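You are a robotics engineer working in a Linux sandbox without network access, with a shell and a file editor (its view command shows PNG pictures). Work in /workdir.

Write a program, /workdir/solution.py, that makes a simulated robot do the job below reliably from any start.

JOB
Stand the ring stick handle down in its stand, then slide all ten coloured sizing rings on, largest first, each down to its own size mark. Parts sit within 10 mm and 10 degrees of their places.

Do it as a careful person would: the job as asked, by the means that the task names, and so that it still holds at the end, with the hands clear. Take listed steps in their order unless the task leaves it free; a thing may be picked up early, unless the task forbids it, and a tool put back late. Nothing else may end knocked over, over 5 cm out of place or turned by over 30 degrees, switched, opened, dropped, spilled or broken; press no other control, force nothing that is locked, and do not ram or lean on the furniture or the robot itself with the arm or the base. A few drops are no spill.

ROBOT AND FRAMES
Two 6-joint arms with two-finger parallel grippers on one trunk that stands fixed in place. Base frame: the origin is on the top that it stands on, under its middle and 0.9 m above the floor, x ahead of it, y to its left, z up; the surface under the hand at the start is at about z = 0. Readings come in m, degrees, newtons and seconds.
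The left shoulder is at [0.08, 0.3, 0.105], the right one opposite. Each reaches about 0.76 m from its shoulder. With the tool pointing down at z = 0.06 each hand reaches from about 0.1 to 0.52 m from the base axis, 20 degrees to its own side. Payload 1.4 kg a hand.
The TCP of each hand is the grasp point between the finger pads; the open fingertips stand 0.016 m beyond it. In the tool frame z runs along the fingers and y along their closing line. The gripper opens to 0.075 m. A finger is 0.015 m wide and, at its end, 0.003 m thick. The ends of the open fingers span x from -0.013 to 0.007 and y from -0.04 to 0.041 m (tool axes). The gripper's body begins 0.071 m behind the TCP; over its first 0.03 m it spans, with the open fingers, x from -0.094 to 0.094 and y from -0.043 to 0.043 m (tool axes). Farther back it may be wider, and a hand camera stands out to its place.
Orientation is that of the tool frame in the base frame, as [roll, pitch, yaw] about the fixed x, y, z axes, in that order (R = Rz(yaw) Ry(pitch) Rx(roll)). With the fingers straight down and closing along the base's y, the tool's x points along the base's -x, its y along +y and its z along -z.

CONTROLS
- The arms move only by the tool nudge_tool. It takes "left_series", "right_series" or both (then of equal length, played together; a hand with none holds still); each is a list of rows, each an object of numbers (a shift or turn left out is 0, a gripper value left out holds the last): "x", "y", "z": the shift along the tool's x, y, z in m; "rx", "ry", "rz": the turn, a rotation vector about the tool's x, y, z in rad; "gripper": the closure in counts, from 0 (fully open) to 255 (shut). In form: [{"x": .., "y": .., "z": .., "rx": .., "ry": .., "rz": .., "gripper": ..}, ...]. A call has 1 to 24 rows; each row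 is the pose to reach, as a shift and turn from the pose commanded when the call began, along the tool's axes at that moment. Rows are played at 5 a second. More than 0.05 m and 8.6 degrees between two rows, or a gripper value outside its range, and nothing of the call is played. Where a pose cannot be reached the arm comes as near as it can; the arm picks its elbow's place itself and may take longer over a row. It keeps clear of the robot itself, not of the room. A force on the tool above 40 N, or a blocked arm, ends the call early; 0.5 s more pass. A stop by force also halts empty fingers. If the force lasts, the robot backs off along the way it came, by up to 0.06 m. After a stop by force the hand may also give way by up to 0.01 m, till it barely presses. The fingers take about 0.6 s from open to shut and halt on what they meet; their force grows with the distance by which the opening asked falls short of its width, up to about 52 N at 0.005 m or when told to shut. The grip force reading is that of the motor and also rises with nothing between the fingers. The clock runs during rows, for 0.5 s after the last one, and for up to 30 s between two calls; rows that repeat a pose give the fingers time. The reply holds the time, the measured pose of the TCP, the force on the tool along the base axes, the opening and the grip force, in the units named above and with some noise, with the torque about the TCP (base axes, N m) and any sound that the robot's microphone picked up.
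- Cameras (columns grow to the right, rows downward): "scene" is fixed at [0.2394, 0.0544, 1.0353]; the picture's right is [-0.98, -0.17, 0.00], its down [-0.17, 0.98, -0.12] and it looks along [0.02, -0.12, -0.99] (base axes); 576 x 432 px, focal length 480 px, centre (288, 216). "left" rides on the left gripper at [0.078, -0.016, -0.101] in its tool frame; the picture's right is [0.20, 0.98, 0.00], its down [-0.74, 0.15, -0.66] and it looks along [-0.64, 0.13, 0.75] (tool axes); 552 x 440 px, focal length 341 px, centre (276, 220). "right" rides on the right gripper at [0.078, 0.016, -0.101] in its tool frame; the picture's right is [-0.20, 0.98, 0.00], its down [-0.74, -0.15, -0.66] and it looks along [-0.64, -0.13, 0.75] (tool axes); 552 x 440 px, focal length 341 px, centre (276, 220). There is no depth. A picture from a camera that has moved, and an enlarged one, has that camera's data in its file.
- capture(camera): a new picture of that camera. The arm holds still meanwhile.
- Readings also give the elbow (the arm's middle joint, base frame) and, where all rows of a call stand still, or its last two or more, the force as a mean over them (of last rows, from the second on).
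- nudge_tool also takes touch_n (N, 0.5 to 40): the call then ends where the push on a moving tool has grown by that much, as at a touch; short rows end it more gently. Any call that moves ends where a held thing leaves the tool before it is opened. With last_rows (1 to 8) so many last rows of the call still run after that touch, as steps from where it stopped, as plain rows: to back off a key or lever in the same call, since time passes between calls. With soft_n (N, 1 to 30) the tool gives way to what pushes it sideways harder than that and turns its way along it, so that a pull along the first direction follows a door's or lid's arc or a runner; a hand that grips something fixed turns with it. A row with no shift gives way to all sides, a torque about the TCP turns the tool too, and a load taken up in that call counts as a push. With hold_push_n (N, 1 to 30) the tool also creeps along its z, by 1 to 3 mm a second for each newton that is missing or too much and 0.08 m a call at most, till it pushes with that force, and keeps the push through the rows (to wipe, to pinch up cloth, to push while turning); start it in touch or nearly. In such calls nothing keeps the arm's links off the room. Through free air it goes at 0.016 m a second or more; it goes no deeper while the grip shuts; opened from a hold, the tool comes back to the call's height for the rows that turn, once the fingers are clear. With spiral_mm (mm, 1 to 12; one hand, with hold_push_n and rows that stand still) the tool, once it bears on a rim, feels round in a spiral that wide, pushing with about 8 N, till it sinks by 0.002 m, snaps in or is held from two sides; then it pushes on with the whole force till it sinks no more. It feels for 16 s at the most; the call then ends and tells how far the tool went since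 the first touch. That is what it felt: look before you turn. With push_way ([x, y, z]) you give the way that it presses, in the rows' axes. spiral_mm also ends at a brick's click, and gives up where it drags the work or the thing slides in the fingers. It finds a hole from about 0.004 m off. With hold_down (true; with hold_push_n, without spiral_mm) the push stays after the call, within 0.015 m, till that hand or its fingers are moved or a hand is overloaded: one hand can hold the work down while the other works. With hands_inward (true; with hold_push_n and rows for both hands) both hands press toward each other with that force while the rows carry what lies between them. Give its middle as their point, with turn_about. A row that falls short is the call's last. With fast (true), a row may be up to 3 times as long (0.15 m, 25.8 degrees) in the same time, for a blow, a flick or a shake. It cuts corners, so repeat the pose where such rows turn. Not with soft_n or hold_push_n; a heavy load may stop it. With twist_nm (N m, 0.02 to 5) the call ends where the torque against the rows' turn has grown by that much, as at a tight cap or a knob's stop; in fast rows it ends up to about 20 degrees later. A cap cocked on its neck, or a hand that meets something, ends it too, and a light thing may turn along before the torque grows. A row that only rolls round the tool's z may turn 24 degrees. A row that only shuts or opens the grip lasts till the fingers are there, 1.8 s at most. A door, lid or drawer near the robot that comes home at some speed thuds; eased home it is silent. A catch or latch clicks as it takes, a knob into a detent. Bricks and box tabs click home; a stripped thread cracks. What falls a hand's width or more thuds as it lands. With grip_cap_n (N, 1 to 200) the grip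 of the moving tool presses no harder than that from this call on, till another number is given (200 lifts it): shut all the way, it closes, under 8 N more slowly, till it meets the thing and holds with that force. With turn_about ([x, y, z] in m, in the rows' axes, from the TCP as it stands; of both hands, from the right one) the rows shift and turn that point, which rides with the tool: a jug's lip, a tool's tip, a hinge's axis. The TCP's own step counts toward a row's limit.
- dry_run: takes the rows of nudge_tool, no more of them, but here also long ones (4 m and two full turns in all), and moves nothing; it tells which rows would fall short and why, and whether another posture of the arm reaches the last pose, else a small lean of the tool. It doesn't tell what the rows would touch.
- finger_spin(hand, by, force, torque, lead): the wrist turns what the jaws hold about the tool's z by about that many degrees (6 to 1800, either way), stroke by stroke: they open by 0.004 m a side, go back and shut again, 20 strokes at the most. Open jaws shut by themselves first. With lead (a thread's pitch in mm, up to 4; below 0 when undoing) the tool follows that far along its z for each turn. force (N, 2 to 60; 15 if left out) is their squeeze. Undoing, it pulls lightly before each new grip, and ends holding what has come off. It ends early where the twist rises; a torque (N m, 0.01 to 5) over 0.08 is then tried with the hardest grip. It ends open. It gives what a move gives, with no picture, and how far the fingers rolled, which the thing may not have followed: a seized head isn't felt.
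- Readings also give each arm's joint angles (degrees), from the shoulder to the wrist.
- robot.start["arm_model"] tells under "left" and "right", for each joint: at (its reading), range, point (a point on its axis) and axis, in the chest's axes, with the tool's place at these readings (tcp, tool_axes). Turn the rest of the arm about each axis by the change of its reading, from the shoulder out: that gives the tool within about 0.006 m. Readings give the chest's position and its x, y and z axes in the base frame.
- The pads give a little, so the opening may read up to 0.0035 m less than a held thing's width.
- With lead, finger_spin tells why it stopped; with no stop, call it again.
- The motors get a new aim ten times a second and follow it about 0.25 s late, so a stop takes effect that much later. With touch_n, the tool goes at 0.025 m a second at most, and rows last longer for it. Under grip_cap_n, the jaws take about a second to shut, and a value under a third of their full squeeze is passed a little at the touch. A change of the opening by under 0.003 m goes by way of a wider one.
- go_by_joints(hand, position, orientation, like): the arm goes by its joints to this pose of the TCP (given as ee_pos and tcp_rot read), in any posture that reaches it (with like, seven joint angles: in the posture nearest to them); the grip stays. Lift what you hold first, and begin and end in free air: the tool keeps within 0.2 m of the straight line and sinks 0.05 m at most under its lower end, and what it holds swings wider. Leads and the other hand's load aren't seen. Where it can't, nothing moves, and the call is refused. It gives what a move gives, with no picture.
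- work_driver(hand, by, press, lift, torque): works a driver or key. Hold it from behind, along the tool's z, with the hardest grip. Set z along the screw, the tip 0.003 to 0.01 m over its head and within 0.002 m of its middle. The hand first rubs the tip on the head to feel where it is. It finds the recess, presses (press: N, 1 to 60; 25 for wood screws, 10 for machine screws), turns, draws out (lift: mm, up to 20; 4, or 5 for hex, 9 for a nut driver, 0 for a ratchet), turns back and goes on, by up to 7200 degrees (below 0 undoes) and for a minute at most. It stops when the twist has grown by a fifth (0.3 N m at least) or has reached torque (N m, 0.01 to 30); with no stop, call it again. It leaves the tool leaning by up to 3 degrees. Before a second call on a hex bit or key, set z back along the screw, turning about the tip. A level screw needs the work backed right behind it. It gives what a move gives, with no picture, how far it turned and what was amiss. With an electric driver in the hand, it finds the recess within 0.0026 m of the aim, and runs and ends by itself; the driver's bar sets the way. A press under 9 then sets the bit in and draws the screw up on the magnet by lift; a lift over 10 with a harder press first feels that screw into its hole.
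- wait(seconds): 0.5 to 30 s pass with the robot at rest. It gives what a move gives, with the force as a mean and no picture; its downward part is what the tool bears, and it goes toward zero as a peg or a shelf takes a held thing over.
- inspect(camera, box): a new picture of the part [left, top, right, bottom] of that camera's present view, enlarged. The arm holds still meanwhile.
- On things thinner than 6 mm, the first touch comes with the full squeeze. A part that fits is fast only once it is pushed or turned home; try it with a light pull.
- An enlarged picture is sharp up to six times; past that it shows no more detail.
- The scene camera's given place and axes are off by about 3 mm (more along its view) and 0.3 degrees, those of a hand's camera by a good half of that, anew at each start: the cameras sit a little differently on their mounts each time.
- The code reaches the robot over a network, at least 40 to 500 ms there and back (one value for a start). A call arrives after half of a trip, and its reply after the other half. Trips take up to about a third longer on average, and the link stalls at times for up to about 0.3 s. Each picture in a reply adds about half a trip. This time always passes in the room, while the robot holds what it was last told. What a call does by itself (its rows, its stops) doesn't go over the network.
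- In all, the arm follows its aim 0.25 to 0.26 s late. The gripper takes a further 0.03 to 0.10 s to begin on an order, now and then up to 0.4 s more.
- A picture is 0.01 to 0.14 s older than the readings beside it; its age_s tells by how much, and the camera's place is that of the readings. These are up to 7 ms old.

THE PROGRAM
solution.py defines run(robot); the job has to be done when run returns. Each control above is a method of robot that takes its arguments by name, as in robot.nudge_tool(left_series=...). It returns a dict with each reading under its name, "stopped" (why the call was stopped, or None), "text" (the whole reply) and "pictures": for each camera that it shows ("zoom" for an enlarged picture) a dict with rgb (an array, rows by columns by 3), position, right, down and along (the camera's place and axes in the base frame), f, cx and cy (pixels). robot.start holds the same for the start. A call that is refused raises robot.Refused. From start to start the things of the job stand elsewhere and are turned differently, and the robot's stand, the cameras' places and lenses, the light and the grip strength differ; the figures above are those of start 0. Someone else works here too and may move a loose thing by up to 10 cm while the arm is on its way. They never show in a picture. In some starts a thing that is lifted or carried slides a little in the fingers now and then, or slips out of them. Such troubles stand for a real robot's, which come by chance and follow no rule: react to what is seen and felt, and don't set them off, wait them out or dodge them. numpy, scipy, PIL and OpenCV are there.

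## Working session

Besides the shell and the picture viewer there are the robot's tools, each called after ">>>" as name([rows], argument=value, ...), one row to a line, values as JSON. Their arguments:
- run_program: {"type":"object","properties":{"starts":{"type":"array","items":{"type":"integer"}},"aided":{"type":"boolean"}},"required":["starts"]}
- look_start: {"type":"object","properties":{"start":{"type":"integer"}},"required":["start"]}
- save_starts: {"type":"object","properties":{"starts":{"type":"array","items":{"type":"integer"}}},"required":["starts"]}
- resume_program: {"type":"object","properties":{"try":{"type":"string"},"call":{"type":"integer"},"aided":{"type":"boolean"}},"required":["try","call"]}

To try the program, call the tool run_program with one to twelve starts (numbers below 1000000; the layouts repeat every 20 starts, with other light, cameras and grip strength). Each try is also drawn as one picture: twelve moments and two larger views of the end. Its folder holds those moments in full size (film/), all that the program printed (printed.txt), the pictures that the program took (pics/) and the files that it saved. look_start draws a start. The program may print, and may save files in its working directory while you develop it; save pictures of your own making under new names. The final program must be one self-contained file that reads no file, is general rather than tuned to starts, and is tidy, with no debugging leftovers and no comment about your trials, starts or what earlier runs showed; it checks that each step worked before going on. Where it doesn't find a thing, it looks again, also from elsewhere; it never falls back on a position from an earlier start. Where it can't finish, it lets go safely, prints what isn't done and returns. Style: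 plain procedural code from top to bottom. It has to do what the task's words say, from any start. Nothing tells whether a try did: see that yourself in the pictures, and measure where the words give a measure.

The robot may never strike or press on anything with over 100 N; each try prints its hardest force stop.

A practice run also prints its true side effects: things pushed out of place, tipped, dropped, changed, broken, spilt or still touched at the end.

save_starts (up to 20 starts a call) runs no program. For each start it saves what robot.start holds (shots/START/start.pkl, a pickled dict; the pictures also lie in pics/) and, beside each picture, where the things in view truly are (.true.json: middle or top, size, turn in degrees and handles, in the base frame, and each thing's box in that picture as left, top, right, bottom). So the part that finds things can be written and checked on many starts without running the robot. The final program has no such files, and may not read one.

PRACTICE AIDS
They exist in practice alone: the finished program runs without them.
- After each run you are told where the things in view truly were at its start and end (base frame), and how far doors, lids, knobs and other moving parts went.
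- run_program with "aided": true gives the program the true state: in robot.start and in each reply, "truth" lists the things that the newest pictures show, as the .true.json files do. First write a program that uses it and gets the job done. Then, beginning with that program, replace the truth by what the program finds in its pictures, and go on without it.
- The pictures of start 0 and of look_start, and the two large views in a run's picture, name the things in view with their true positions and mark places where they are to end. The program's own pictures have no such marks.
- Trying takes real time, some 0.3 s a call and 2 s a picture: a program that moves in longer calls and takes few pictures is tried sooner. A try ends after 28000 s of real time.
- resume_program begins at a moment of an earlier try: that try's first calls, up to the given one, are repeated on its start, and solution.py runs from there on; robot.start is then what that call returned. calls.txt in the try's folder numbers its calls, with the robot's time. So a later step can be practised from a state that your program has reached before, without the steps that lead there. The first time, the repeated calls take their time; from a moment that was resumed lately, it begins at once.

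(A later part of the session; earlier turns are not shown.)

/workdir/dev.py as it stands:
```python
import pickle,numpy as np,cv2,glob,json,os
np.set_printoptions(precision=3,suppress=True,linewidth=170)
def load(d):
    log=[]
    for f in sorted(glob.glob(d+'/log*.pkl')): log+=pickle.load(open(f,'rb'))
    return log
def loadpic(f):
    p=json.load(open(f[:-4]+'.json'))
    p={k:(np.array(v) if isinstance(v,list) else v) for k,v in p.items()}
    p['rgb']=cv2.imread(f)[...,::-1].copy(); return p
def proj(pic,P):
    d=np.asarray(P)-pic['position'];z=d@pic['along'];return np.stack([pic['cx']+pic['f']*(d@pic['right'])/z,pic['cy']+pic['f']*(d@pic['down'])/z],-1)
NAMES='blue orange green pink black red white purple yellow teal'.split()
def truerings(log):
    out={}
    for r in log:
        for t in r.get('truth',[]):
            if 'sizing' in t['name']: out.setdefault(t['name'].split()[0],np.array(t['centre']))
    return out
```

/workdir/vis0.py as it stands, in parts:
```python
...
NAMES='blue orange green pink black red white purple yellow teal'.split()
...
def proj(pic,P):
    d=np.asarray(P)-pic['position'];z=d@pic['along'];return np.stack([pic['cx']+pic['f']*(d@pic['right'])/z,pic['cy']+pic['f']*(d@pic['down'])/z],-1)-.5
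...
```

>>> run_program(starts=[22,23,24,26,27,29,30,33,34,37], aided=true)

```text
start 22: the program ran to its end; ended at 122 s after 92 calls; force stops 0; side effects: none; picture: runs/005_start22/film.png
truly, at the start (base frame, m): ring stick stand middle [0.354, 0.066, 0.03], turned 84.0 degrees; ring stick middle [0.487, -0.336, 0.01], turned 90.0 degrees; black sizing ring middle [0.204, -0.04, 0.01], turned 132.0 degrees; blue sizing ring middle [0.399, -0.109, 0.004], turned 125.0 degrees; purple sizing ring middle [0.321, -0.283, 0.004], turned -50.0 degrees; green sizing ring middle [0.478, -0.233, 0.004], turned -65.0 degrees; teal sizing ring middle [0.425, -0.158, 0.004], turned 74.0 degrees; white sizing ring middle [0.423, -0.668, 0.004], turned 141.0 degrees; orange sizing ring middle [0.509, -0.435, 0.004], turned 31.0 degrees; yellow sizing ring middle [0.251, -0.229, 0.009], turned 36.0 degrees; red sizing ring middle [0.417, -0.51, 0.004], turned -41.0 degrees; pink sizing ring middle [0.416, -0.282, 0.004], turned 121.0 degrees; green ring box lid middle [0.42, 0.34, 0.032], turned to -0.0 degrees (shut 0.0, open 95.0); ring box middle [0.42, 0.34, 0.012], turned -90.0 degrees; steel bench block middle [0.33, 0.2, 0.01], turned -82.0 degrees; wrapped bead ring middle [0.455, 0.187, 0.004], turned -90.0 degrees
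truly, at the end (base frame, m): ring stick stand middle [0.354, 0.066, 0.03], turned 84.0 degrees; ring stick middle [0.487, -0.336, 0.01], turned 90.0 degrees; black sizing ring middle [0.204, -0.04, 0.01], turned 132.0 degrees; blue sizing ring middle [0.399, -0.109, 0.004], turned 125.0 degrees; purple sizing ring middle [0.321, -0.283, 0.004], turned -50.0 degrees; green sizing ring middle [0.478, -0.233, 0.004], turned -65.0 degrees; teal sizing ring middle [0.425, -0.158, 0.004], turned 74.0 degrees; white sizing ring middle [0.423, -0.668, 0.004], turned 141.0 degrees; orange sizing ring middle [0.509, -0.435, 0.004], turned 31.0 degrees; yellow sizing ring middle [0.251, -0.229, 0.009], turned 36.0 degrees; red sizing ring middle [0.417, -0.51, 0.004], turned -41.0 degrees; pink sizing ring middle [0.416, -0.282, 0.004], turned 121.0 degrees; ring size board middle [0.226, -0.465, 0.003], turned -90.0 degrees; rawhide mallet middle [0.263, 0.391, 0.019], turned 86.0 degrees; green ring box lid middle [0.42, 0.34, 0.032], turned to -0.0 degrees (shut 0.0, open 95.0)
truly, parts that move: green ring box lid turns from 0 (shut) to 95 (open) degrees: -0 at the start, -0 to -0 on the way, -0 at the end; wire nippers handle turns from 20 (shut) to 0 (open) degrees: 20 at the start, 20 to 20 on the way, 20 at the end

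start 23: the program ran to its end; ended at 136 s after 92 calls; force stops 0; side effects: none; picture: runs/005_start23/film.png
truly, at the start (base frame, m): ring stick stand middle [0.296, 0.023, 0.03], turned -167.0 degrees; ring stick middle [0.437, -0.136, 0.01], turned 90.0 degrees; black sizing ring middle [0.424, -0.024, 0.004], turned -4.0 degrees; blue sizing ring middle [0.269, 0.206, 0.004], turned 33.0 degrees; purple sizing ring middle [0.407, 0.054, 0.004], turned -176.0 degrees; green sizing ring middle [0.281, 0.126, 0.004], turned -23.0 degrees; white sizing ring middle [0.254, -0.082, 0.004], turned -146.0 degrees; orange sizing ring middle [0.497, -0.022, 0.004], turned -93.0 degrees; yellow sizing ring middle [0.209, -0.062, 0.01], turned 34.0 degrees; red sizing ring middle [0.35, -0.296, 0.004], turned -165.0 degrees; pink sizing ring middle [0.215, -0.387, 0.01], turned -104.0 degrees; brass wire spool middle [0.452, 0.27, 0.011], turned -90.0 degrees; wrapped bead ring middle [0.405, 0.387, 0.004], turned -90.0 degrees; wire tail middle [0.431, 0.378, 0.0], turned -90.0 degrees; brass wire middle [0.525, -0.28, 0.001]; steel bench block middle [0.28, 0.4, 0.01], turned -82.0 degrees
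truly, at the end (base frame, m): ring stick stand middle [0.296, 0.023, 0.03], turned -167.0 degrees; ring stick middle [0.437, -0.136, 0.01], turned 90.0 degrees; black sizing ring middle [0.424, -0.024, 0.004], turned -4.0 degrees; blue sizing ring middle [0.269, 0.206, 0.004], turned 33.0 degrees; purple sizing ring middle [0.407, 0.054, 0.004], turned -176.0 degrees; green sizing ring middle [0.281, 0.126, 0.004], turned -23.0 degrees; white sizing ring middle [0.254, -0.082, 0.004], turned -146.0 degrees; orange sizing ring middle [0.497, -0.022, 0.004], turned -93.0 degrees; yellow sizing ring middle [0.209, -0.062, 0.01], turned 34.0 degrees; red sizing ring middle [0.35, -0.296, 0.004], turned -165.0 degrees; pink sizing ring middle [0.215, -0.387, 0.01], turned -104.0 degrees; rawhide mallet middle [0.213, 0.591, 0.019], turned 86.0 degrees; steel bench block middle [0.28, 0.4, 0.01], turned -82.0 degrees; ring size board middle [0.214, -0.332, 0.003], turned -107.0 degrees; green ring box lid middle [0.37, 0.54, 0.032], turned to -0.0 degrees (shut 0.0, open 95.0); ring box middle [0.37, 0.54, 0.012], turned -90.0 degrees
truly, parts that move: chain-nose pliers handle turns from 34 (shut) to 0 (open) degrees: 34 at the start, 34 to 34 on the way, 34 at the end; green ring box lid turns from 0 (shut) to 95 (open) degrees: -0 at the start, -0 to -0 on the way, -0 at the end; wire nippers handle turns from 20 (shut) to 0 (open) degrees: 20 at the start, 20 to 20 on the way, 20 at the end

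start 24: the program ran to its end; ended at 137 s after 92 calls; force stops 0; side effects: none; picture: runs/005_start24/film.png
truly, at the start (base frame, m): ring stick stand middle [0.341, 0.127, 0.03], turned -100.0 degrees; ring stick middle [0.487, -0.086, 0.01], turned 90.0 degrees; black sizing ring middle [0.228, 0.243, 0.008], turned -68.0 degrees; blue sizing ring middle [0.325, -0.172, 0.004], turned -118.0 degrees; purple sizing ring middle [0.513, -0.041, 0.004], turned 76.0 degrees; green sizing ring middle [0.455, 0.194, 0.004], turned -167.0 degrees; teal sizing ring middle [0.218, -0.331, 0.01], turned -171.0 degrees; white sizing ring middle [0.205, -0.171, 0.01], turned 19.0 degrees; orange sizing ring middle [0.454, -0.303, 0.004], turned 86.0 degrees; yellow sizing ring middle [0.348, -0.273, 0.004], turned 6.0 degrees; red sizing ring middle [0.308, -0.01, 0.004], turned 85.0 degrees; pink sizing ring middle [0.267, -0.068, 0.004], turned 113.0 degrees; brass wire spool middle [0.502, 0.32, 0.011], turned -90.0 degrees; wrapped bead ring middle [0.455, 0.437, 0.004], turned -90.0 degrees; wire nippers handle middle [0.555, 0.226, 0.007], turned to 20.0 degrees (shut 20.0, open 0.0); steel bench block middle [0.33, 0.45, 0.01], turned -82.0 degrees
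truly, at the end (base frame, m): ring stick stand middle [0.341, 0.127, 0.03], turned -100.0 degrees; ring stick middle [0.487, -0.086, 0.01], turned 90.0 degrees; black sizing ring middle [0.228, 0.243, 0.008], turned -68.0 degrees; blue sizing ring middle [0.325, -0.172, 0.004], turned -118.0 degrees; purple sizing ring middle [0.513, -0.041, 0.004], turned 76.0 degrees; green sizing ring middle [0.455, 0.194, 0.004], turned -167.0 degrees; teal sizing ring middle [0.218, -0.331, 0.01], turned -171.0 degrees; white sizing ring middle [0.205, -0.171, 0.01], turned 19.0 degrees; orange sizing ring middle [0.454, -0.303, 0.004], turned 86.0 degrees; yellow sizing ring middle [0.348, -0.273, 0.004], turned 6.0 degrees; red sizing ring middle [0.308, -0.01, 0.004], turned 85.0 degrees; pink sizing ring middle [0.267, -0.068, 0.004], turned 113.0 degrees; steel bench block middle [0.33, 0.45, 0.01], turned -82.0 degrees; rawhide mallet middle [0.263, 0.641, 0.019], turned 86.0 degrees; ring size board middle [0.205, -0.247, 0.003], turned -98.0 degrees; bench brush middle [0.341, -0.662, 0.008], turned 5.0 degrees
truly, parts that move: wire nippers handle turns from 20 (shut) to 0 (open) degrees: 20 at the start, 20 to 20 on the way, 20 at the end; chain-nose pliers handle turns from 34 (shut) to 0 (open) degrees: 34 at the start, 34 to 34 on the way, 34 at the end

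start 26: the program ran to its end; ended at 129 s after 92 calls; force stops 0; side effects: none; picture: runs/005_start26/film.png
truly, at the start (base frame, m): ring stick stand middle [0.581, 0.204, 0.03], turned 172.0 degrees; ring stick middle [0.487, 0.064, 0.01], turned 90.0 degrees; black sizing ring middle [0.218, 0.094, 0.004], turned 50.0 degrees; blue sizing ring middle [0.344, 0.415, 0.004], turned -140.0 degrees; green sizing ring middle [0.396, 0.007, 0.004], turned 93.0 degrees; orange sizing ring middle [0.438, -0.002, 0.004], turned 89.0 degrees; red sizing ring middle [0.392, 0.113, 0.004], turned -144.0 degrees; pink sizing ring middle [0.313, 0.08, 0.004], turned 95.0 degrees; ring size board middle [0.226, 0.265, 0.003], turned -90.0 degrees; wire nippers handle middle [0.555, 0.376, 0.007], turned to 20.0 degrees (shut 20.0, open 0.0); wire nippers middle [0.575, 0.345, 0.007], turned -142.0 degrees; chain-nose pliers handle middle [0.584, -0.251, 0.005], turned to 34.0 degrees (shut 34.0, open 0.0); chain-nose pliers middle [0.585, -0.292, 0.005], turned -170.0 degrees; brass wire spool middle [0.502, 0.47, 0.011], turned -90.0 degrees; bench brush middle [0.341, -0.512, 0.008], turned 5.0 degrees; brass wire middle [0.575, -0.08, 0.001]
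truly, at the end (base frame, m): ring stick stand middle [0.581, 0.204, 0.03], turned 172.0 degrees; ring stick middle [0.487, 0.064, 0.01], turned 90.0 degrees; black sizing ring middle [0.218, 0.094, 0.004], turned 50.0 degrees; blue sizing ring middle [0.344, 0.415, 0.004], turned -140.0 degrees; purple sizing ring middle [0.332, -0.005, 0.004], turned 112.0 degrees; green sizing ring middle [0.396, 0.007, 0.004], turned 93.0 degrees; white sizing ring middle [0.388, -0.101, 0.004], turned -79.0 degrees; orange sizing ring middle [0.438, -0.002, 0.004], turned 89.0 degrees; yellow sizing ring middle [0.289, 0.016, 0.004], turned -139.0 degrees; red sizing ring middle [0.392, 0.113, 0.004], turned -144.0 degrees; pink sizing ring middle [0.313, 0.08, 0.004], turned 95.0 degrees; steel bench block middle [0.33, 0.6, 0.01], turned -82.0 degrees; ring size board middle [0.226, 0.265, 0.003], turned -90.0 degrees; polishing cloth middle [0.344, -0.656, 0.009], its own corners [[0.28, -0.606, 0.005], [0.277, -0.688, 0.001], [0.425, -0.721, 0.001], [0.388, -0.571, 0.001]], 67% lying open
truly, parts that move: wire nippers handle turns from 20 (shut) to 0 (open) degrees: 20 at the start, 20 to 20 on the way, 20 at the end; chain-nose pliers handle turns from 34 (shut) to 0 (open) degrees: 34 at the start, 34 to 34 on the way, 34 at the end

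start 27: the program ran to its end; ended at 144 s after 92 calls; force stops 0; side effects: none; picture: runs/005_start27/film.png
truly, at the start (base frame, m): ring stick stand middle [0.347, 0.084, 0.03], turned -137.0 degrees; ring stick middle [0.437, -0.086, 0.01], turned 90.0 degrees; black sizing ring middle [0.152, 0.222, 0.01], turned 81.0 degrees; blue sizing ring middle [0.356, 0.2, 0.004], turned -87.0 degrees; purple sizing ring middle [0.379, -0.011, 0.004], turned 15.0 degrees; green sizing ring middle [0.335, 0.31, 0.004], turned -21.0 degrees; white sizing ring middle [0.294, 0.176, 0.004], turned -171.0 degrees; orange sizing ring middle [0.268, -0.14, 0.004], turned 118.0 degrees; yellow sizing ring middle [0.349, -0.194, 0.004], turned -83.0 degrees; red sizing ring middle [0.36, -0.284, 0.004], turned -45.0 degrees; pink sizing ring middle [0.248, -0.357, 0.004], turned -118.0 degrees; brass wire spool middle [0.452, 0.32, 0.011], turned -90.0 degrees; wire nippers handle middle [0.505, 0.226, 0.007], turned to 20.0 degrees (shut 20.0, open 0.0); wrapped bead ring middle [0.405, 0.437, 0.004], turned -90.0 degrees; wire tail middle [0.431, 0.428, 0.0], turned -90.0 degrees; brass wire middle [0.525, -0.23, 0.001]
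truly, at the end (base frame, m): ring stick stand middle [0.347, 0.084, 0.03], turned -137.0 degrees; ring stick middle [0.437, -0.086, 0.01], turned 90.0 degrees; black sizing ring middle [0.152, 0.222, 0.01], turned 81.0 degrees; blue sizing ring middle [0.356, 0.2, 0.004], turned -87.0 degrees; purple sizing ring middle [0.379, -0.011, 0.004], turned 15.0 degrees; green sizing ring middle [0.335, 0.31, 0.004], turned -21.0 degrees; teal sizing ring middle [0.318, -0.031, 0.004], turned 157.0 degrees; white sizing ring middle [0.294, 0.176, 0.004], turned -171.0 degrees; orange sizing ring middle [0.268, -0.14, 0.004], turned 118.0 degrees; yellow sizing ring middle [0.349, -0.194, 0.004], turned -83.0 degrees; red sizing ring middle [0.36, -0.284, 0.004], turned -45.0 degrees; pink sizing ring middle [0.248, -0.357, 0.004], turned -118.0 degrees; steel bench block middle [0.28, 0.45, 0.01], turned -82.0 degrees; bench brush middle [0.291, -0.662, 0.008], turned 5.0 degrees; ring size board middle [0.176, -0.215, 0.003], turned -90.0 degrees; wrapped bead ring middle [0.405, 0.437, 0.004], turned -90.0 degrees
truly, parts that move: wire nippers handle turns from 20 (shut) to 0 (open) degrees: 20 at the start, 20 to 20 on the way, 20 at the end; chain-nose pliers handle turns from 34 (shut) to 0 (open) degrees: 34 at the start, 34 to 34 on the way, 34 at the end

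start 29: the program ran to its end; ended at 125 s after 92 calls; force stops 0; side effects: none; picture: runs/005_start29/film.png
truly, at the start (base frame, m): ring stick stand middle [0.364, -0.022, 0.03], turned -175.0 degrees; ring stick middle [0.487, -0.236, 0.01], turned 90.0 degrees; black sizing ring middle [0.324, -0.17, 0.004], turned 149.0 degrees; blue sizing ring middle [0.337, 0.082, 0.004], turned -29.0 degrees; purple sizing ring middle [0.219, -0.197, 0.004], turned 2.0 degrees; green sizing ring middle [0.44, -0.383, 0.004], turned -155.0 degrees; teal sizing ring middle [0.208, 0.083, 0.01], turned -76.0 degrees; white sizing ring middle [0.446, -0.02, 0.004], turned -46.0 degrees; orange sizing ring middle [0.348, -0.312, 0.004], turned -80.0 degrees; yellow sizing ring middle [0.405, -0.187, 0.004], turned -23.0 degrees; red sizing ring middle [0.263, -0.202, 0.004], turned -53.0 degrees; pink sizing ring middle [0.38, -0.487, 0.004], turned -153.0 degrees; wrapped bead ring middle [0.455, 0.287, 0.004], turned -90.0 degrees; steel bench block middle [0.33, 0.3, 0.01], turned -82.0 degrees; wire tail middle [0.481, 0.278, 0.0], turned -90.0 degrees; green ring box lid middle [0.42, 0.44, 0.032], turned to -0.0 degrees (shut 0.0, open 95.0)
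truly, at the end (base frame, m): ring stick stand middle [0.364, -0.022, 0.03], turned -175.0 degrees; ring stick middle [0.487, -0.236, 0.01], turned 90.0 degrees; black sizing ring middle [0.324, -0.17, 0.004], turned 149.0 degrees; blue sizing ring middle [0.337, 0.082, 0.004], turned -29.0 degrees; purple sizing ring middle [0.219, -0.197, 0.004], turned 2.0 degrees; green sizing ring middle [0.44, -0.383, 0.004], turned -155.0 degrees; teal sizing ring middle [0.208, 0.083, 0.01], turned -76.0 degrees; white sizing ring middle [0.446, -0.02, 0.004], turned -46.0 degrees; orange sizing ring middle [0.348, -0.312, 0.004], turned -80.0 degrees; yellow sizing ring middle [0.405, -0.187, 0.004], turned -23.0 degrees; red sizing ring middle [0.263, -0.202, 0.004], turned -53.0 degrees; pink sizing ring middle [0.38, -0.487, 0.004], turned -153.0 degrees; ring size board middle [0.226, -0.365, 0.003], turned -90.0 degrees
truly, parts that move: green ring box lid turns from 0 (shut) to 95 (open) degrees: -0 at the start, -0 to -0 on the way, -0 at the end; wire nippers handle turns from 20 (shut) to 0 (open) degrees: 20 at the start, 20 to 20 on the way, 20 at the end

start 30: the program ran to its end; ended at 147 s after 92 calls; force stops 0; side effects: none; picture: runs/005_start30/film.png
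truly, at the start (base frame, m): ring stick stand middle [0.395, -0.109, 0.03], turned 104.0 degrees; ring stick middle [0.437, 0.064, 0.01], turned 90.0 degrees; black sizing ring middle [0.466, 0.156, 0.004], turned -72.0 degrees; blue sizing ring middle [0.281, 0.356, 0.004], turned 172.0 degrees; purple sizing ring middle [0.283, 0.211, 0.004], turned 6.0 degrees; green sizing ring middle [0.198, 0.257, 0.01], turned -11.0 degrees; teal sizing ring middle [0.266, 0.407, 0.004], turned -85.0 degrees; white sizing ring middle [0.403, 0.222, 0.004], turned 15.0 degrees; orange sizing ring middle [0.263, -0.238, 0.004], turned -178.0 degrees; yellow sizing ring middle [0.308, -0.003, 0.004], turned -108.0 degrees; red sizing ring middle [0.22, -0.187, 0.01], turned 127.0 degrees; pink sizing ring middle [0.158, 0.116, 0.01], turned -51.0 degrees; stone bead middle [0.457, 0.228, 0.003], turned -94.0 degrees; wire nippers handle middle [0.505, 0.376, 0.007], turned to 20.0 degrees (shut 20.0, open 0.0); wire nippers middle [0.525, 0.345, 0.007], turned -142.0 degrees; chain-nose pliers handle middle [0.534, -0.251, 0.005], turned to 34.0 degrees (shut 34.0, open 0.0)
truly, at the end (base frame, m): ring stick stand middle [0.395, -0.109, 0.03], turned 104.0 degrees; ring stick middle [0.437, 0.064, 0.01], turned 90.0 degrees; black sizing ring middle [0.466, 0.156, 0.004], turned -72.0 degrees; blue sizing ring middle [0.281, 0.356, 0.004], turned 172.0 degrees; purple sizing ring middle [0.283, 0.211, 0.004], turned 6.0 degrees; green sizing ring middle [0.198, 0.257, 0.01], turned -11.0 degrees; teal sizing ring middle [0.266, 0.407, 0.004], turned -85.0 degrees; white sizing ring middle [0.403, 0.222, 0.004], turned 15.0 degrees; orange sizing ring middle [0.263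, -0.238, 0.004], turned -178.0 degrees; yellow sizing ring middle [0.308, -0.003, 0.004], turned -108.0 degrees; red sizing ring middle [0.22, -0.187, 0.01], turned 127.0 degrees; pink sizing ring middle [0.158, 0.116, 0.01], turned -51.0 degrees; steel bench block middle [0.28, 0.6, 0.01], turned -82.0 degrees; polishing cloth middle [0.294, -0.656, 0.009], its own corners [[0.23, -0.606, 0.005], [0.227, -0.688, 0.001], [0.375, -0.721, 0.001], [0.338, -0.571, 0.001]], 67% lying open; ring size board middle [0.179, 0.246, 0.003], turned -89.0 degrees; wrapped bead ring middle [0.405, 0.587, 0.004], turned -90.0 degrees
truly, parts that move: wire nippers handle turns from 20 (shut) to 0 (open) degrees: 20 at the start, 20 to 20 on the way, 20 at the end; chain-nose pliers handle turns from 34 (shut) to 0 (open) degrees: 34 at the start, 34 to 34 on the way, 34 at the end

start 33: the program ran to its end; ended at 128 s after 92 calls; force stops 0; side effects: none; picture: runs/005_start33/film.png
truly, at the start (base frame, m): ring stick stand middle [0.338, 0.146, 0.03], turned -143.0 degrees; ring stick middle [0.437, 0.014, 0.01], turned 90.0 degrees; black sizing ring middle [0.19, 0.41, 0.004], turned -160.0 degrees; blue sizing ring middle [0.322, 0.4, 0.004], turned 52.0 degrees; purple sizing ring middle [0.215, 0.022, 0.007], turned -24.0 degrees; green sizing ring middle [0.368, 0.258, 0.004], turned 84.0 degrees; orange sizing ring middle [0.315, -0.046, 0.004], turned 142.0 degrees; yellow sizing ring middle [0.163, -0.148, 0.01], turned -56.0 degrees; pink sizing ring middle [0.203, 0.063, 0.004], turned 162.0 degrees; wire nippers handle middle [0.505, 0.326, 0.007], turned to 20.0 degrees (shut 20.0, open 0.0); stone bead middle [0.457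, 0.178, 0.003], turned -94.0 degrees; wire nippers middle [0.525, 0.295, 0.007], turned -142.0 degrees; brass wire spool middle [0.452, 0.42, 0.011], turned -90.0 degrees; chain-nose pliers handle middle [0.534, -0.301, 0.005], turned to 34.0 degrees (shut 34.0, open 0.0); chain-nose pliers middle [0.535, -0.342, 0.005], turned -170.0 degrees; brass wire middle [0.525, -0.13, 0.001]
truly, at the end (base frame, m): ring stick stand middle [0.338, 0.146, 0.03], turned -143.0 degrees; ring stick middle [0.437, 0.014, 0.01], turned 90.0 degrees; black sizing ring middle [0.19, 0.41, 0.004], turned -160.0 degrees; blue sizing ring middle [0.322, 0.4, 0.004], turned 52.0 degrees; purple sizing ring middle [0.215, 0.022, 0.007], turned -24.0 degrees; green sizing ring middle [0.368, 0.258, 0.004], turned 84.0 degrees; white sizing ring middle [0.453, -0.057, 0.004], turned 67.0 degrees; orange sizing ring middle [0.315, -0.046, 0.004], turned 142.0 degrees; yellow sizing ring middle [0.163, -0.148, 0.01], turned -56.0 degrees; red sizing ring middle [0.36, -0.066, 0.004], turned -91.0 degrees; pink sizing ring middle [0.203, 0.063, 0.004], turned 162.0 degrees; steel bench block middle [0.28, 0.55, 0.01], turned -82.0 degrees; bench brush middle [0.291, -0.562, 0.008], turned 5.0 degrees; polishing cloth middle [0.294, -0.706, 0.009], its own corners [[0.23, -0.656, 0.005], [0.227, -0.738, 0.001], [0.375, -0.771, 0.001], [0.338, -0.621, 0.001]], 67% lying open; ring size board middle [0.176, 0.215, 0.003], turned -90.0 degrees; rawhide mallet middle [0.213, 0.741, 0.019], turned 86.0 degrees
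truly, parts that move: wire nippers handle turns from 20 (shut) to 0 (open) degrees: 20 at the start, 20 to 20 on the way, 20 at the end; chain-nose pliers handle turns from 34 (shut) to 0 (open) degrees: 34 at the start, 34 to 34 on the way, 34 at the end; green ring box lid turns from 0 (shut) to 95 (open) degrees: -0 at the start, -0 to -0 on the way, -0 at the end

start 34: the program ran to its end; ended at 139 s after 92 calls; force stops 0; side effects: none; picture: runs/005_start34/film.png
truly, at the start (base frame, m): ring stick stand middle [0.474, 0.045, 0.03], turned -95.0 degrees; ring stick middle [0.487, -0.036, 0.01], turned 90.0 degrees; black sizing ring middle [0.234, -0.015, 0.004], turned 137.0 degrees; blue sizing ring middle [0.445, 0.187, 0.004], turned 50.0 degrees; purple sizing ring middle [0.36, 0.166, 0.004], turned 97.0 degrees; green sizing ring middle [0.266, -0.114, 0.009], turned 136.0 degrees; teal sizing ring middle [0.346, 0.038, 0.004], turned 59.0 degrees; white sizing ring middle [0.297, 0.013, 0.004], turned -62.0 degrees; orange sizing ring middle [0.444, -0.11, 0.004], turned 170.0 degrees; yellow sizing ring middle [0.398, -0.174, 0.004], turned 147.0 degrees; red sizing ring middle [0.351, -0.088, 0.004], turned 114.0 degrees; pink sizing ring middle [0.232, -0.254, 0.01], turned -32.0 degrees; brass wire spool middle [0.502, 0.37, 0.011], turned -90.0 degrees; wire nippers handle middle [0.555, 0.276, 0.007], turned to 20.0 degrees (shut 20.0, open 0.0); ring size board middle [0.24, -0.216, 0.003], turned -81.0 degrees; wire nippers middle [0.575, 0.245, 0.007], turned -142.0 degrees
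truly, at the end (base frame, m): ring stick stand middle [0.474, 0.045, 0.03], turned -95.0 degrees; ring stick middle [0.487, -0.036, 0.01], turned 90.0 degrees; black sizing ring middle [0.234, -0.015, 0.004], turned 137.0 degrees; blue sizing ring middle [0.445, 0.187, 0.004], turned 50.0 degrees; purple sizing ring middle [0.36, 0.166, 0.004], turned 97.0 degrees; green sizing ring middle [0.266, -0.114, 0.009], turned 136.0 degrees; teal sizing ring middle [0.346, 0.038, 0.004], turned 59.0 degrees; white sizing ring middle [0.297, 0.013, 0.004], turned -62.0 degrees; orange sizing ring middle [0.444, -0.11, 0.004], turned 170.0 degrees; yellow sizing ring middle [0.398, -0.174, 0.004], turned 147.0 degrees; red sizing ring middle [0.351, -0.088, 0.004], turned 114.0 degrees; pink sizing ring middle [0.232, -0.254, 0.01], turned -32.0 degrees; steel bench block middle [0.33, 0.5, 0.01], turned -82.0 degrees; ring size board middle [0.24, -0.216, 0.003], turned -81.0 degrees; ring size board middle [0.226, 0.165, 0.003], turned -90.0 degrees; polishing cloth middle [0.344, -0.756, 0.009], its own corners [[0.28, -0.706, 0.005], [0.277, -0.788, 0.001], [0.425, -0.821, 0.001], [0.388, -0.671, 0.001]], 67% lying open
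truly, parts that move: wire nippers handle turns from 20 (shut) to 0 (open) degrees: 20 at the start, 20 to 20 on the way, 20 at the end; chain-nose pliers handle turns from 34 (shut) to 0 (open) degrees: 34 at the start, 34 to 34 on the way, 34 at the end; green ring box lid turns from 0 (shut) to 95 (open) degrees: -0 at the start, -0 to -0 on the way, -0 at the end

start 37: the program ran to its end; ended at 130 s after 92 calls; force stops 0; side effects: none; picture: runs/005_start37/film.png
truly, at the start (base frame, m): ring stick stand middle [0.423, 0.156, 0.03], turned 67.0 degrees; ring stick middle [0.487, -0.086, 0.01], turned 90.0 degrees; black sizing ring middle [0.304, 0.217, 0.004], turned 159.0 degrees; blue sizing ring middle [0.309, -0.03, 0.004], turned -113.0 degrees; purple sizing ring middle [0.241, -0.156, 0.01], turned -93.0 degrees; green sizing ring middle [0.333, 0.14, 0.004], turned -111.0 degrees; teal sizing ring middle [0.379, 0.057, 0.004], turned 31.0 degrees; white sizing ring middle [0.201, -0.107, 0.01], turned 28.0 degrees; orange sizing ring middle [0.471, -0.201, 0.004], turned -97.0 degrees; yellow sizing ring middle [0.407, -0.144, 0.004], turned -52.0 degrees; red sizing ring middle [0.222, -0.303, 0.01], turned -142.0 degrees; pink sizing ring middle [0.309, -0.266, 0.004], turned -165.0 degrees; brass wire spool middle [0.502, 0.32, 0.011], turned -90.0 degrees; wrapped bead ring middle [0.455, 0.437, 0.004], turned -90.0 degrees; steel bench block middle [0.33, 0.45, 0.01], turned -82.0 degrees; wire nippers handle middle [0.555, 0.226, 0.007], turned to 20.0 degrees (shut 20.0, open 0.0)
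truly, at the end (base frame, m): ring stick stand middle [0.423, 0.156, 0.03], turned 67.0 degrees; ring stick middle [0.487, -0.086, 0.01], turned 90.0 degrees; black sizing ring middle [0.304, 0.217, 0.004], turned 159.0 degrees; blue sizing ring middle [0.309, -0.03, 0.004], turned -113.0 degrees; purple sizing ring middle [0.241, -0.156, 0.01], turned -93.0 degrees; green sizing ring middle [0.333, 0.14, 0.004], turned -111.0 degrees; teal sizing ring middle [0.379, 0.057, 0.004], turned 31.0 degrees; white sizing ring middle [0.201, -0.107, 0.01], turned 28.0 degrees; orange sizing ring middle [0.471, -0.201, 0.004], turned -97.0 degrees; yellow sizing ring middle [0.407, -0.144, 0.004], turned -52.0 degrees; red sizing ring middle [0.222, -0.303, 0.01], turned -142.0 degrees; pink sizing ring middle [0.309, -0.266, 0.004], turned -165.0 degrees; ring size board middle [0.226, -0.215, 0.003], turned -90.0 degrees
truly, parts that move: wire nippers handle turns from 20 (shut) to 0 (open) degrees: 20 at the start, 20 to 20 on the way, 20 at the end; chain-nose pliers handle turns from 34 (shut) to 0 (open) degrees: 34 at the start, 34 to 34 on the way, 34 at the end; green ring box lid turns from 0 (shut) to 95 (open) degrees: -0 at the start, -0 to -0 on the way, -0 at the end
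```

```bash
cd /workdir; cat > t.py <<'EOF'
from dev import *
import vis0
def mosaic(log):
    sc=log[0]['pictures']['scene'];big=np.zeros((1728,2304,3),'u1')
    for k in range(16):
        j,i=divmod(k,4);t=log[1+k]['pictures']['zoom']['rgb'].astype('f4');ref=sc['rgb'][j*108:j*108+108,i*144:i*144+144].astype('f4')
        sm=cv2.resize(t,(144,108),interpolation=cv2.INTER_AREA)
        g=np.median((ref.sum(2)+1)/(sm.sum(2)+1))
        big[j*432:j*432+432,i*576:i*576+576]=np.clip(t*g,0,255)
    return dict(sc,rgb=big,f=sc['f']*4,cx=sc['cx']*4,cy=sc['cy']*4)
rows=[];tops=[]
for d in sorted(glob.glob('runs/005_*')):
    log=load(d);T=truerings(log);m=mosaic(log);pickle.dump(m,open(d+'/mosaic.pk','wb'))
    rows.append(np.hstack([cv2.resize(cv2.getRectSubPix(m['rgb'],(90,90),tuple(proj(m,T[n]))),(120,120),interpolation=cv2.INTER_CUBIC) for n in NAMES]))
    X,Y=np.mgrid[0.75:0:-0.002,0.8:-0.8:-0.002];uv=proj(log[0]['pictures']['scene'],np.dstack([X,Y,0*X])).astype('f4')
    tops.append(cv2.remap(log[0]['pictures']['scene']['rgb'],uv[...,0],uv[...,1],cv2.INTER_LINEAR))
    def wood(im):
        h=cv2.cvtColor(im.astype('f4')/255,cv2.COLOR_RGB2HSV);k=(h[...,0]>25)&(h[...,0]<55)&(h[...,1]>.35)&(h[...,2]>.45)&(h[...,2]<.97);w=np.median(im[k],0);return np.r_[w[0],w[1:]/w[0]]
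    print(d,wood(m['rgb']),wood(log[17]['pictures']['left']['rgb']),wood(log[19]['pictures']['left']['rgb']),wood(log[35]['pictures']['right']['rgb']))
cv2.imwrite('pics/m.png',np.vstack(rows)[...,::-1])
cv2.imwrite('pics/m2.png',cv2.resize(np.vstack([np.hstack(tops[i:i+2]) for i in range(0,10,2)])[...,::-1],None,fx=.7,fy=.7,interpolation=cv2.INTER_AREA))
EOF
python3 t.py
```

```text
runs/005_start22 [192.      0.818   0.474] [204.      0.853   0.51 ] [219.      0.854   0.516] [192.      0.844   0.495]
runs/005_start23 [210.      0.819   0.49 ] [229.      0.895   0.581] [232.      0.901   0.586] [195.      0.867   0.544]
runs/005_start24 [217.      0.88    0.535] [223.      0.892   0.57 ] [228.      0.895   0.57 ] [219.      0.872   0.53 ]
runs/005_start26 [204.      0.784   0.446] [209.      0.828   0.488] [200.      0.815   0.485] [193.      0.793   0.461]
runs/005_start27 [178.      0.831   0.472] [200.      0.835   0.48 ] [197.      0.827   0.477] [197.      0.848   0.482]
runs/005_start29 [220.      0.864   0.514] [231.      0.887   0.545] [234.      0.897   0.556] [214.      0.869   0.537]
runs/005_start30 [207.      0.797   0.469] [208.      0.851   0.524] [177.      0.836   0.503] [203.      0.813   0.478]
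runs/005_start33 [196.      0.867   0.566] [232.      0.845   0.552] [195.      0.841   0.544] [206.      0.84    0.539]
runs/005_start34 [203.      0.847   0.527] [213.     0.92   0.61] [195.      0.923   0.615] [203.      0.901   0.591]
runs/005_start37 [189.     0.81   0.45] [172.      0.872   0.529] [197.      0.868   0.533] [207.      0.841   0.507]
```

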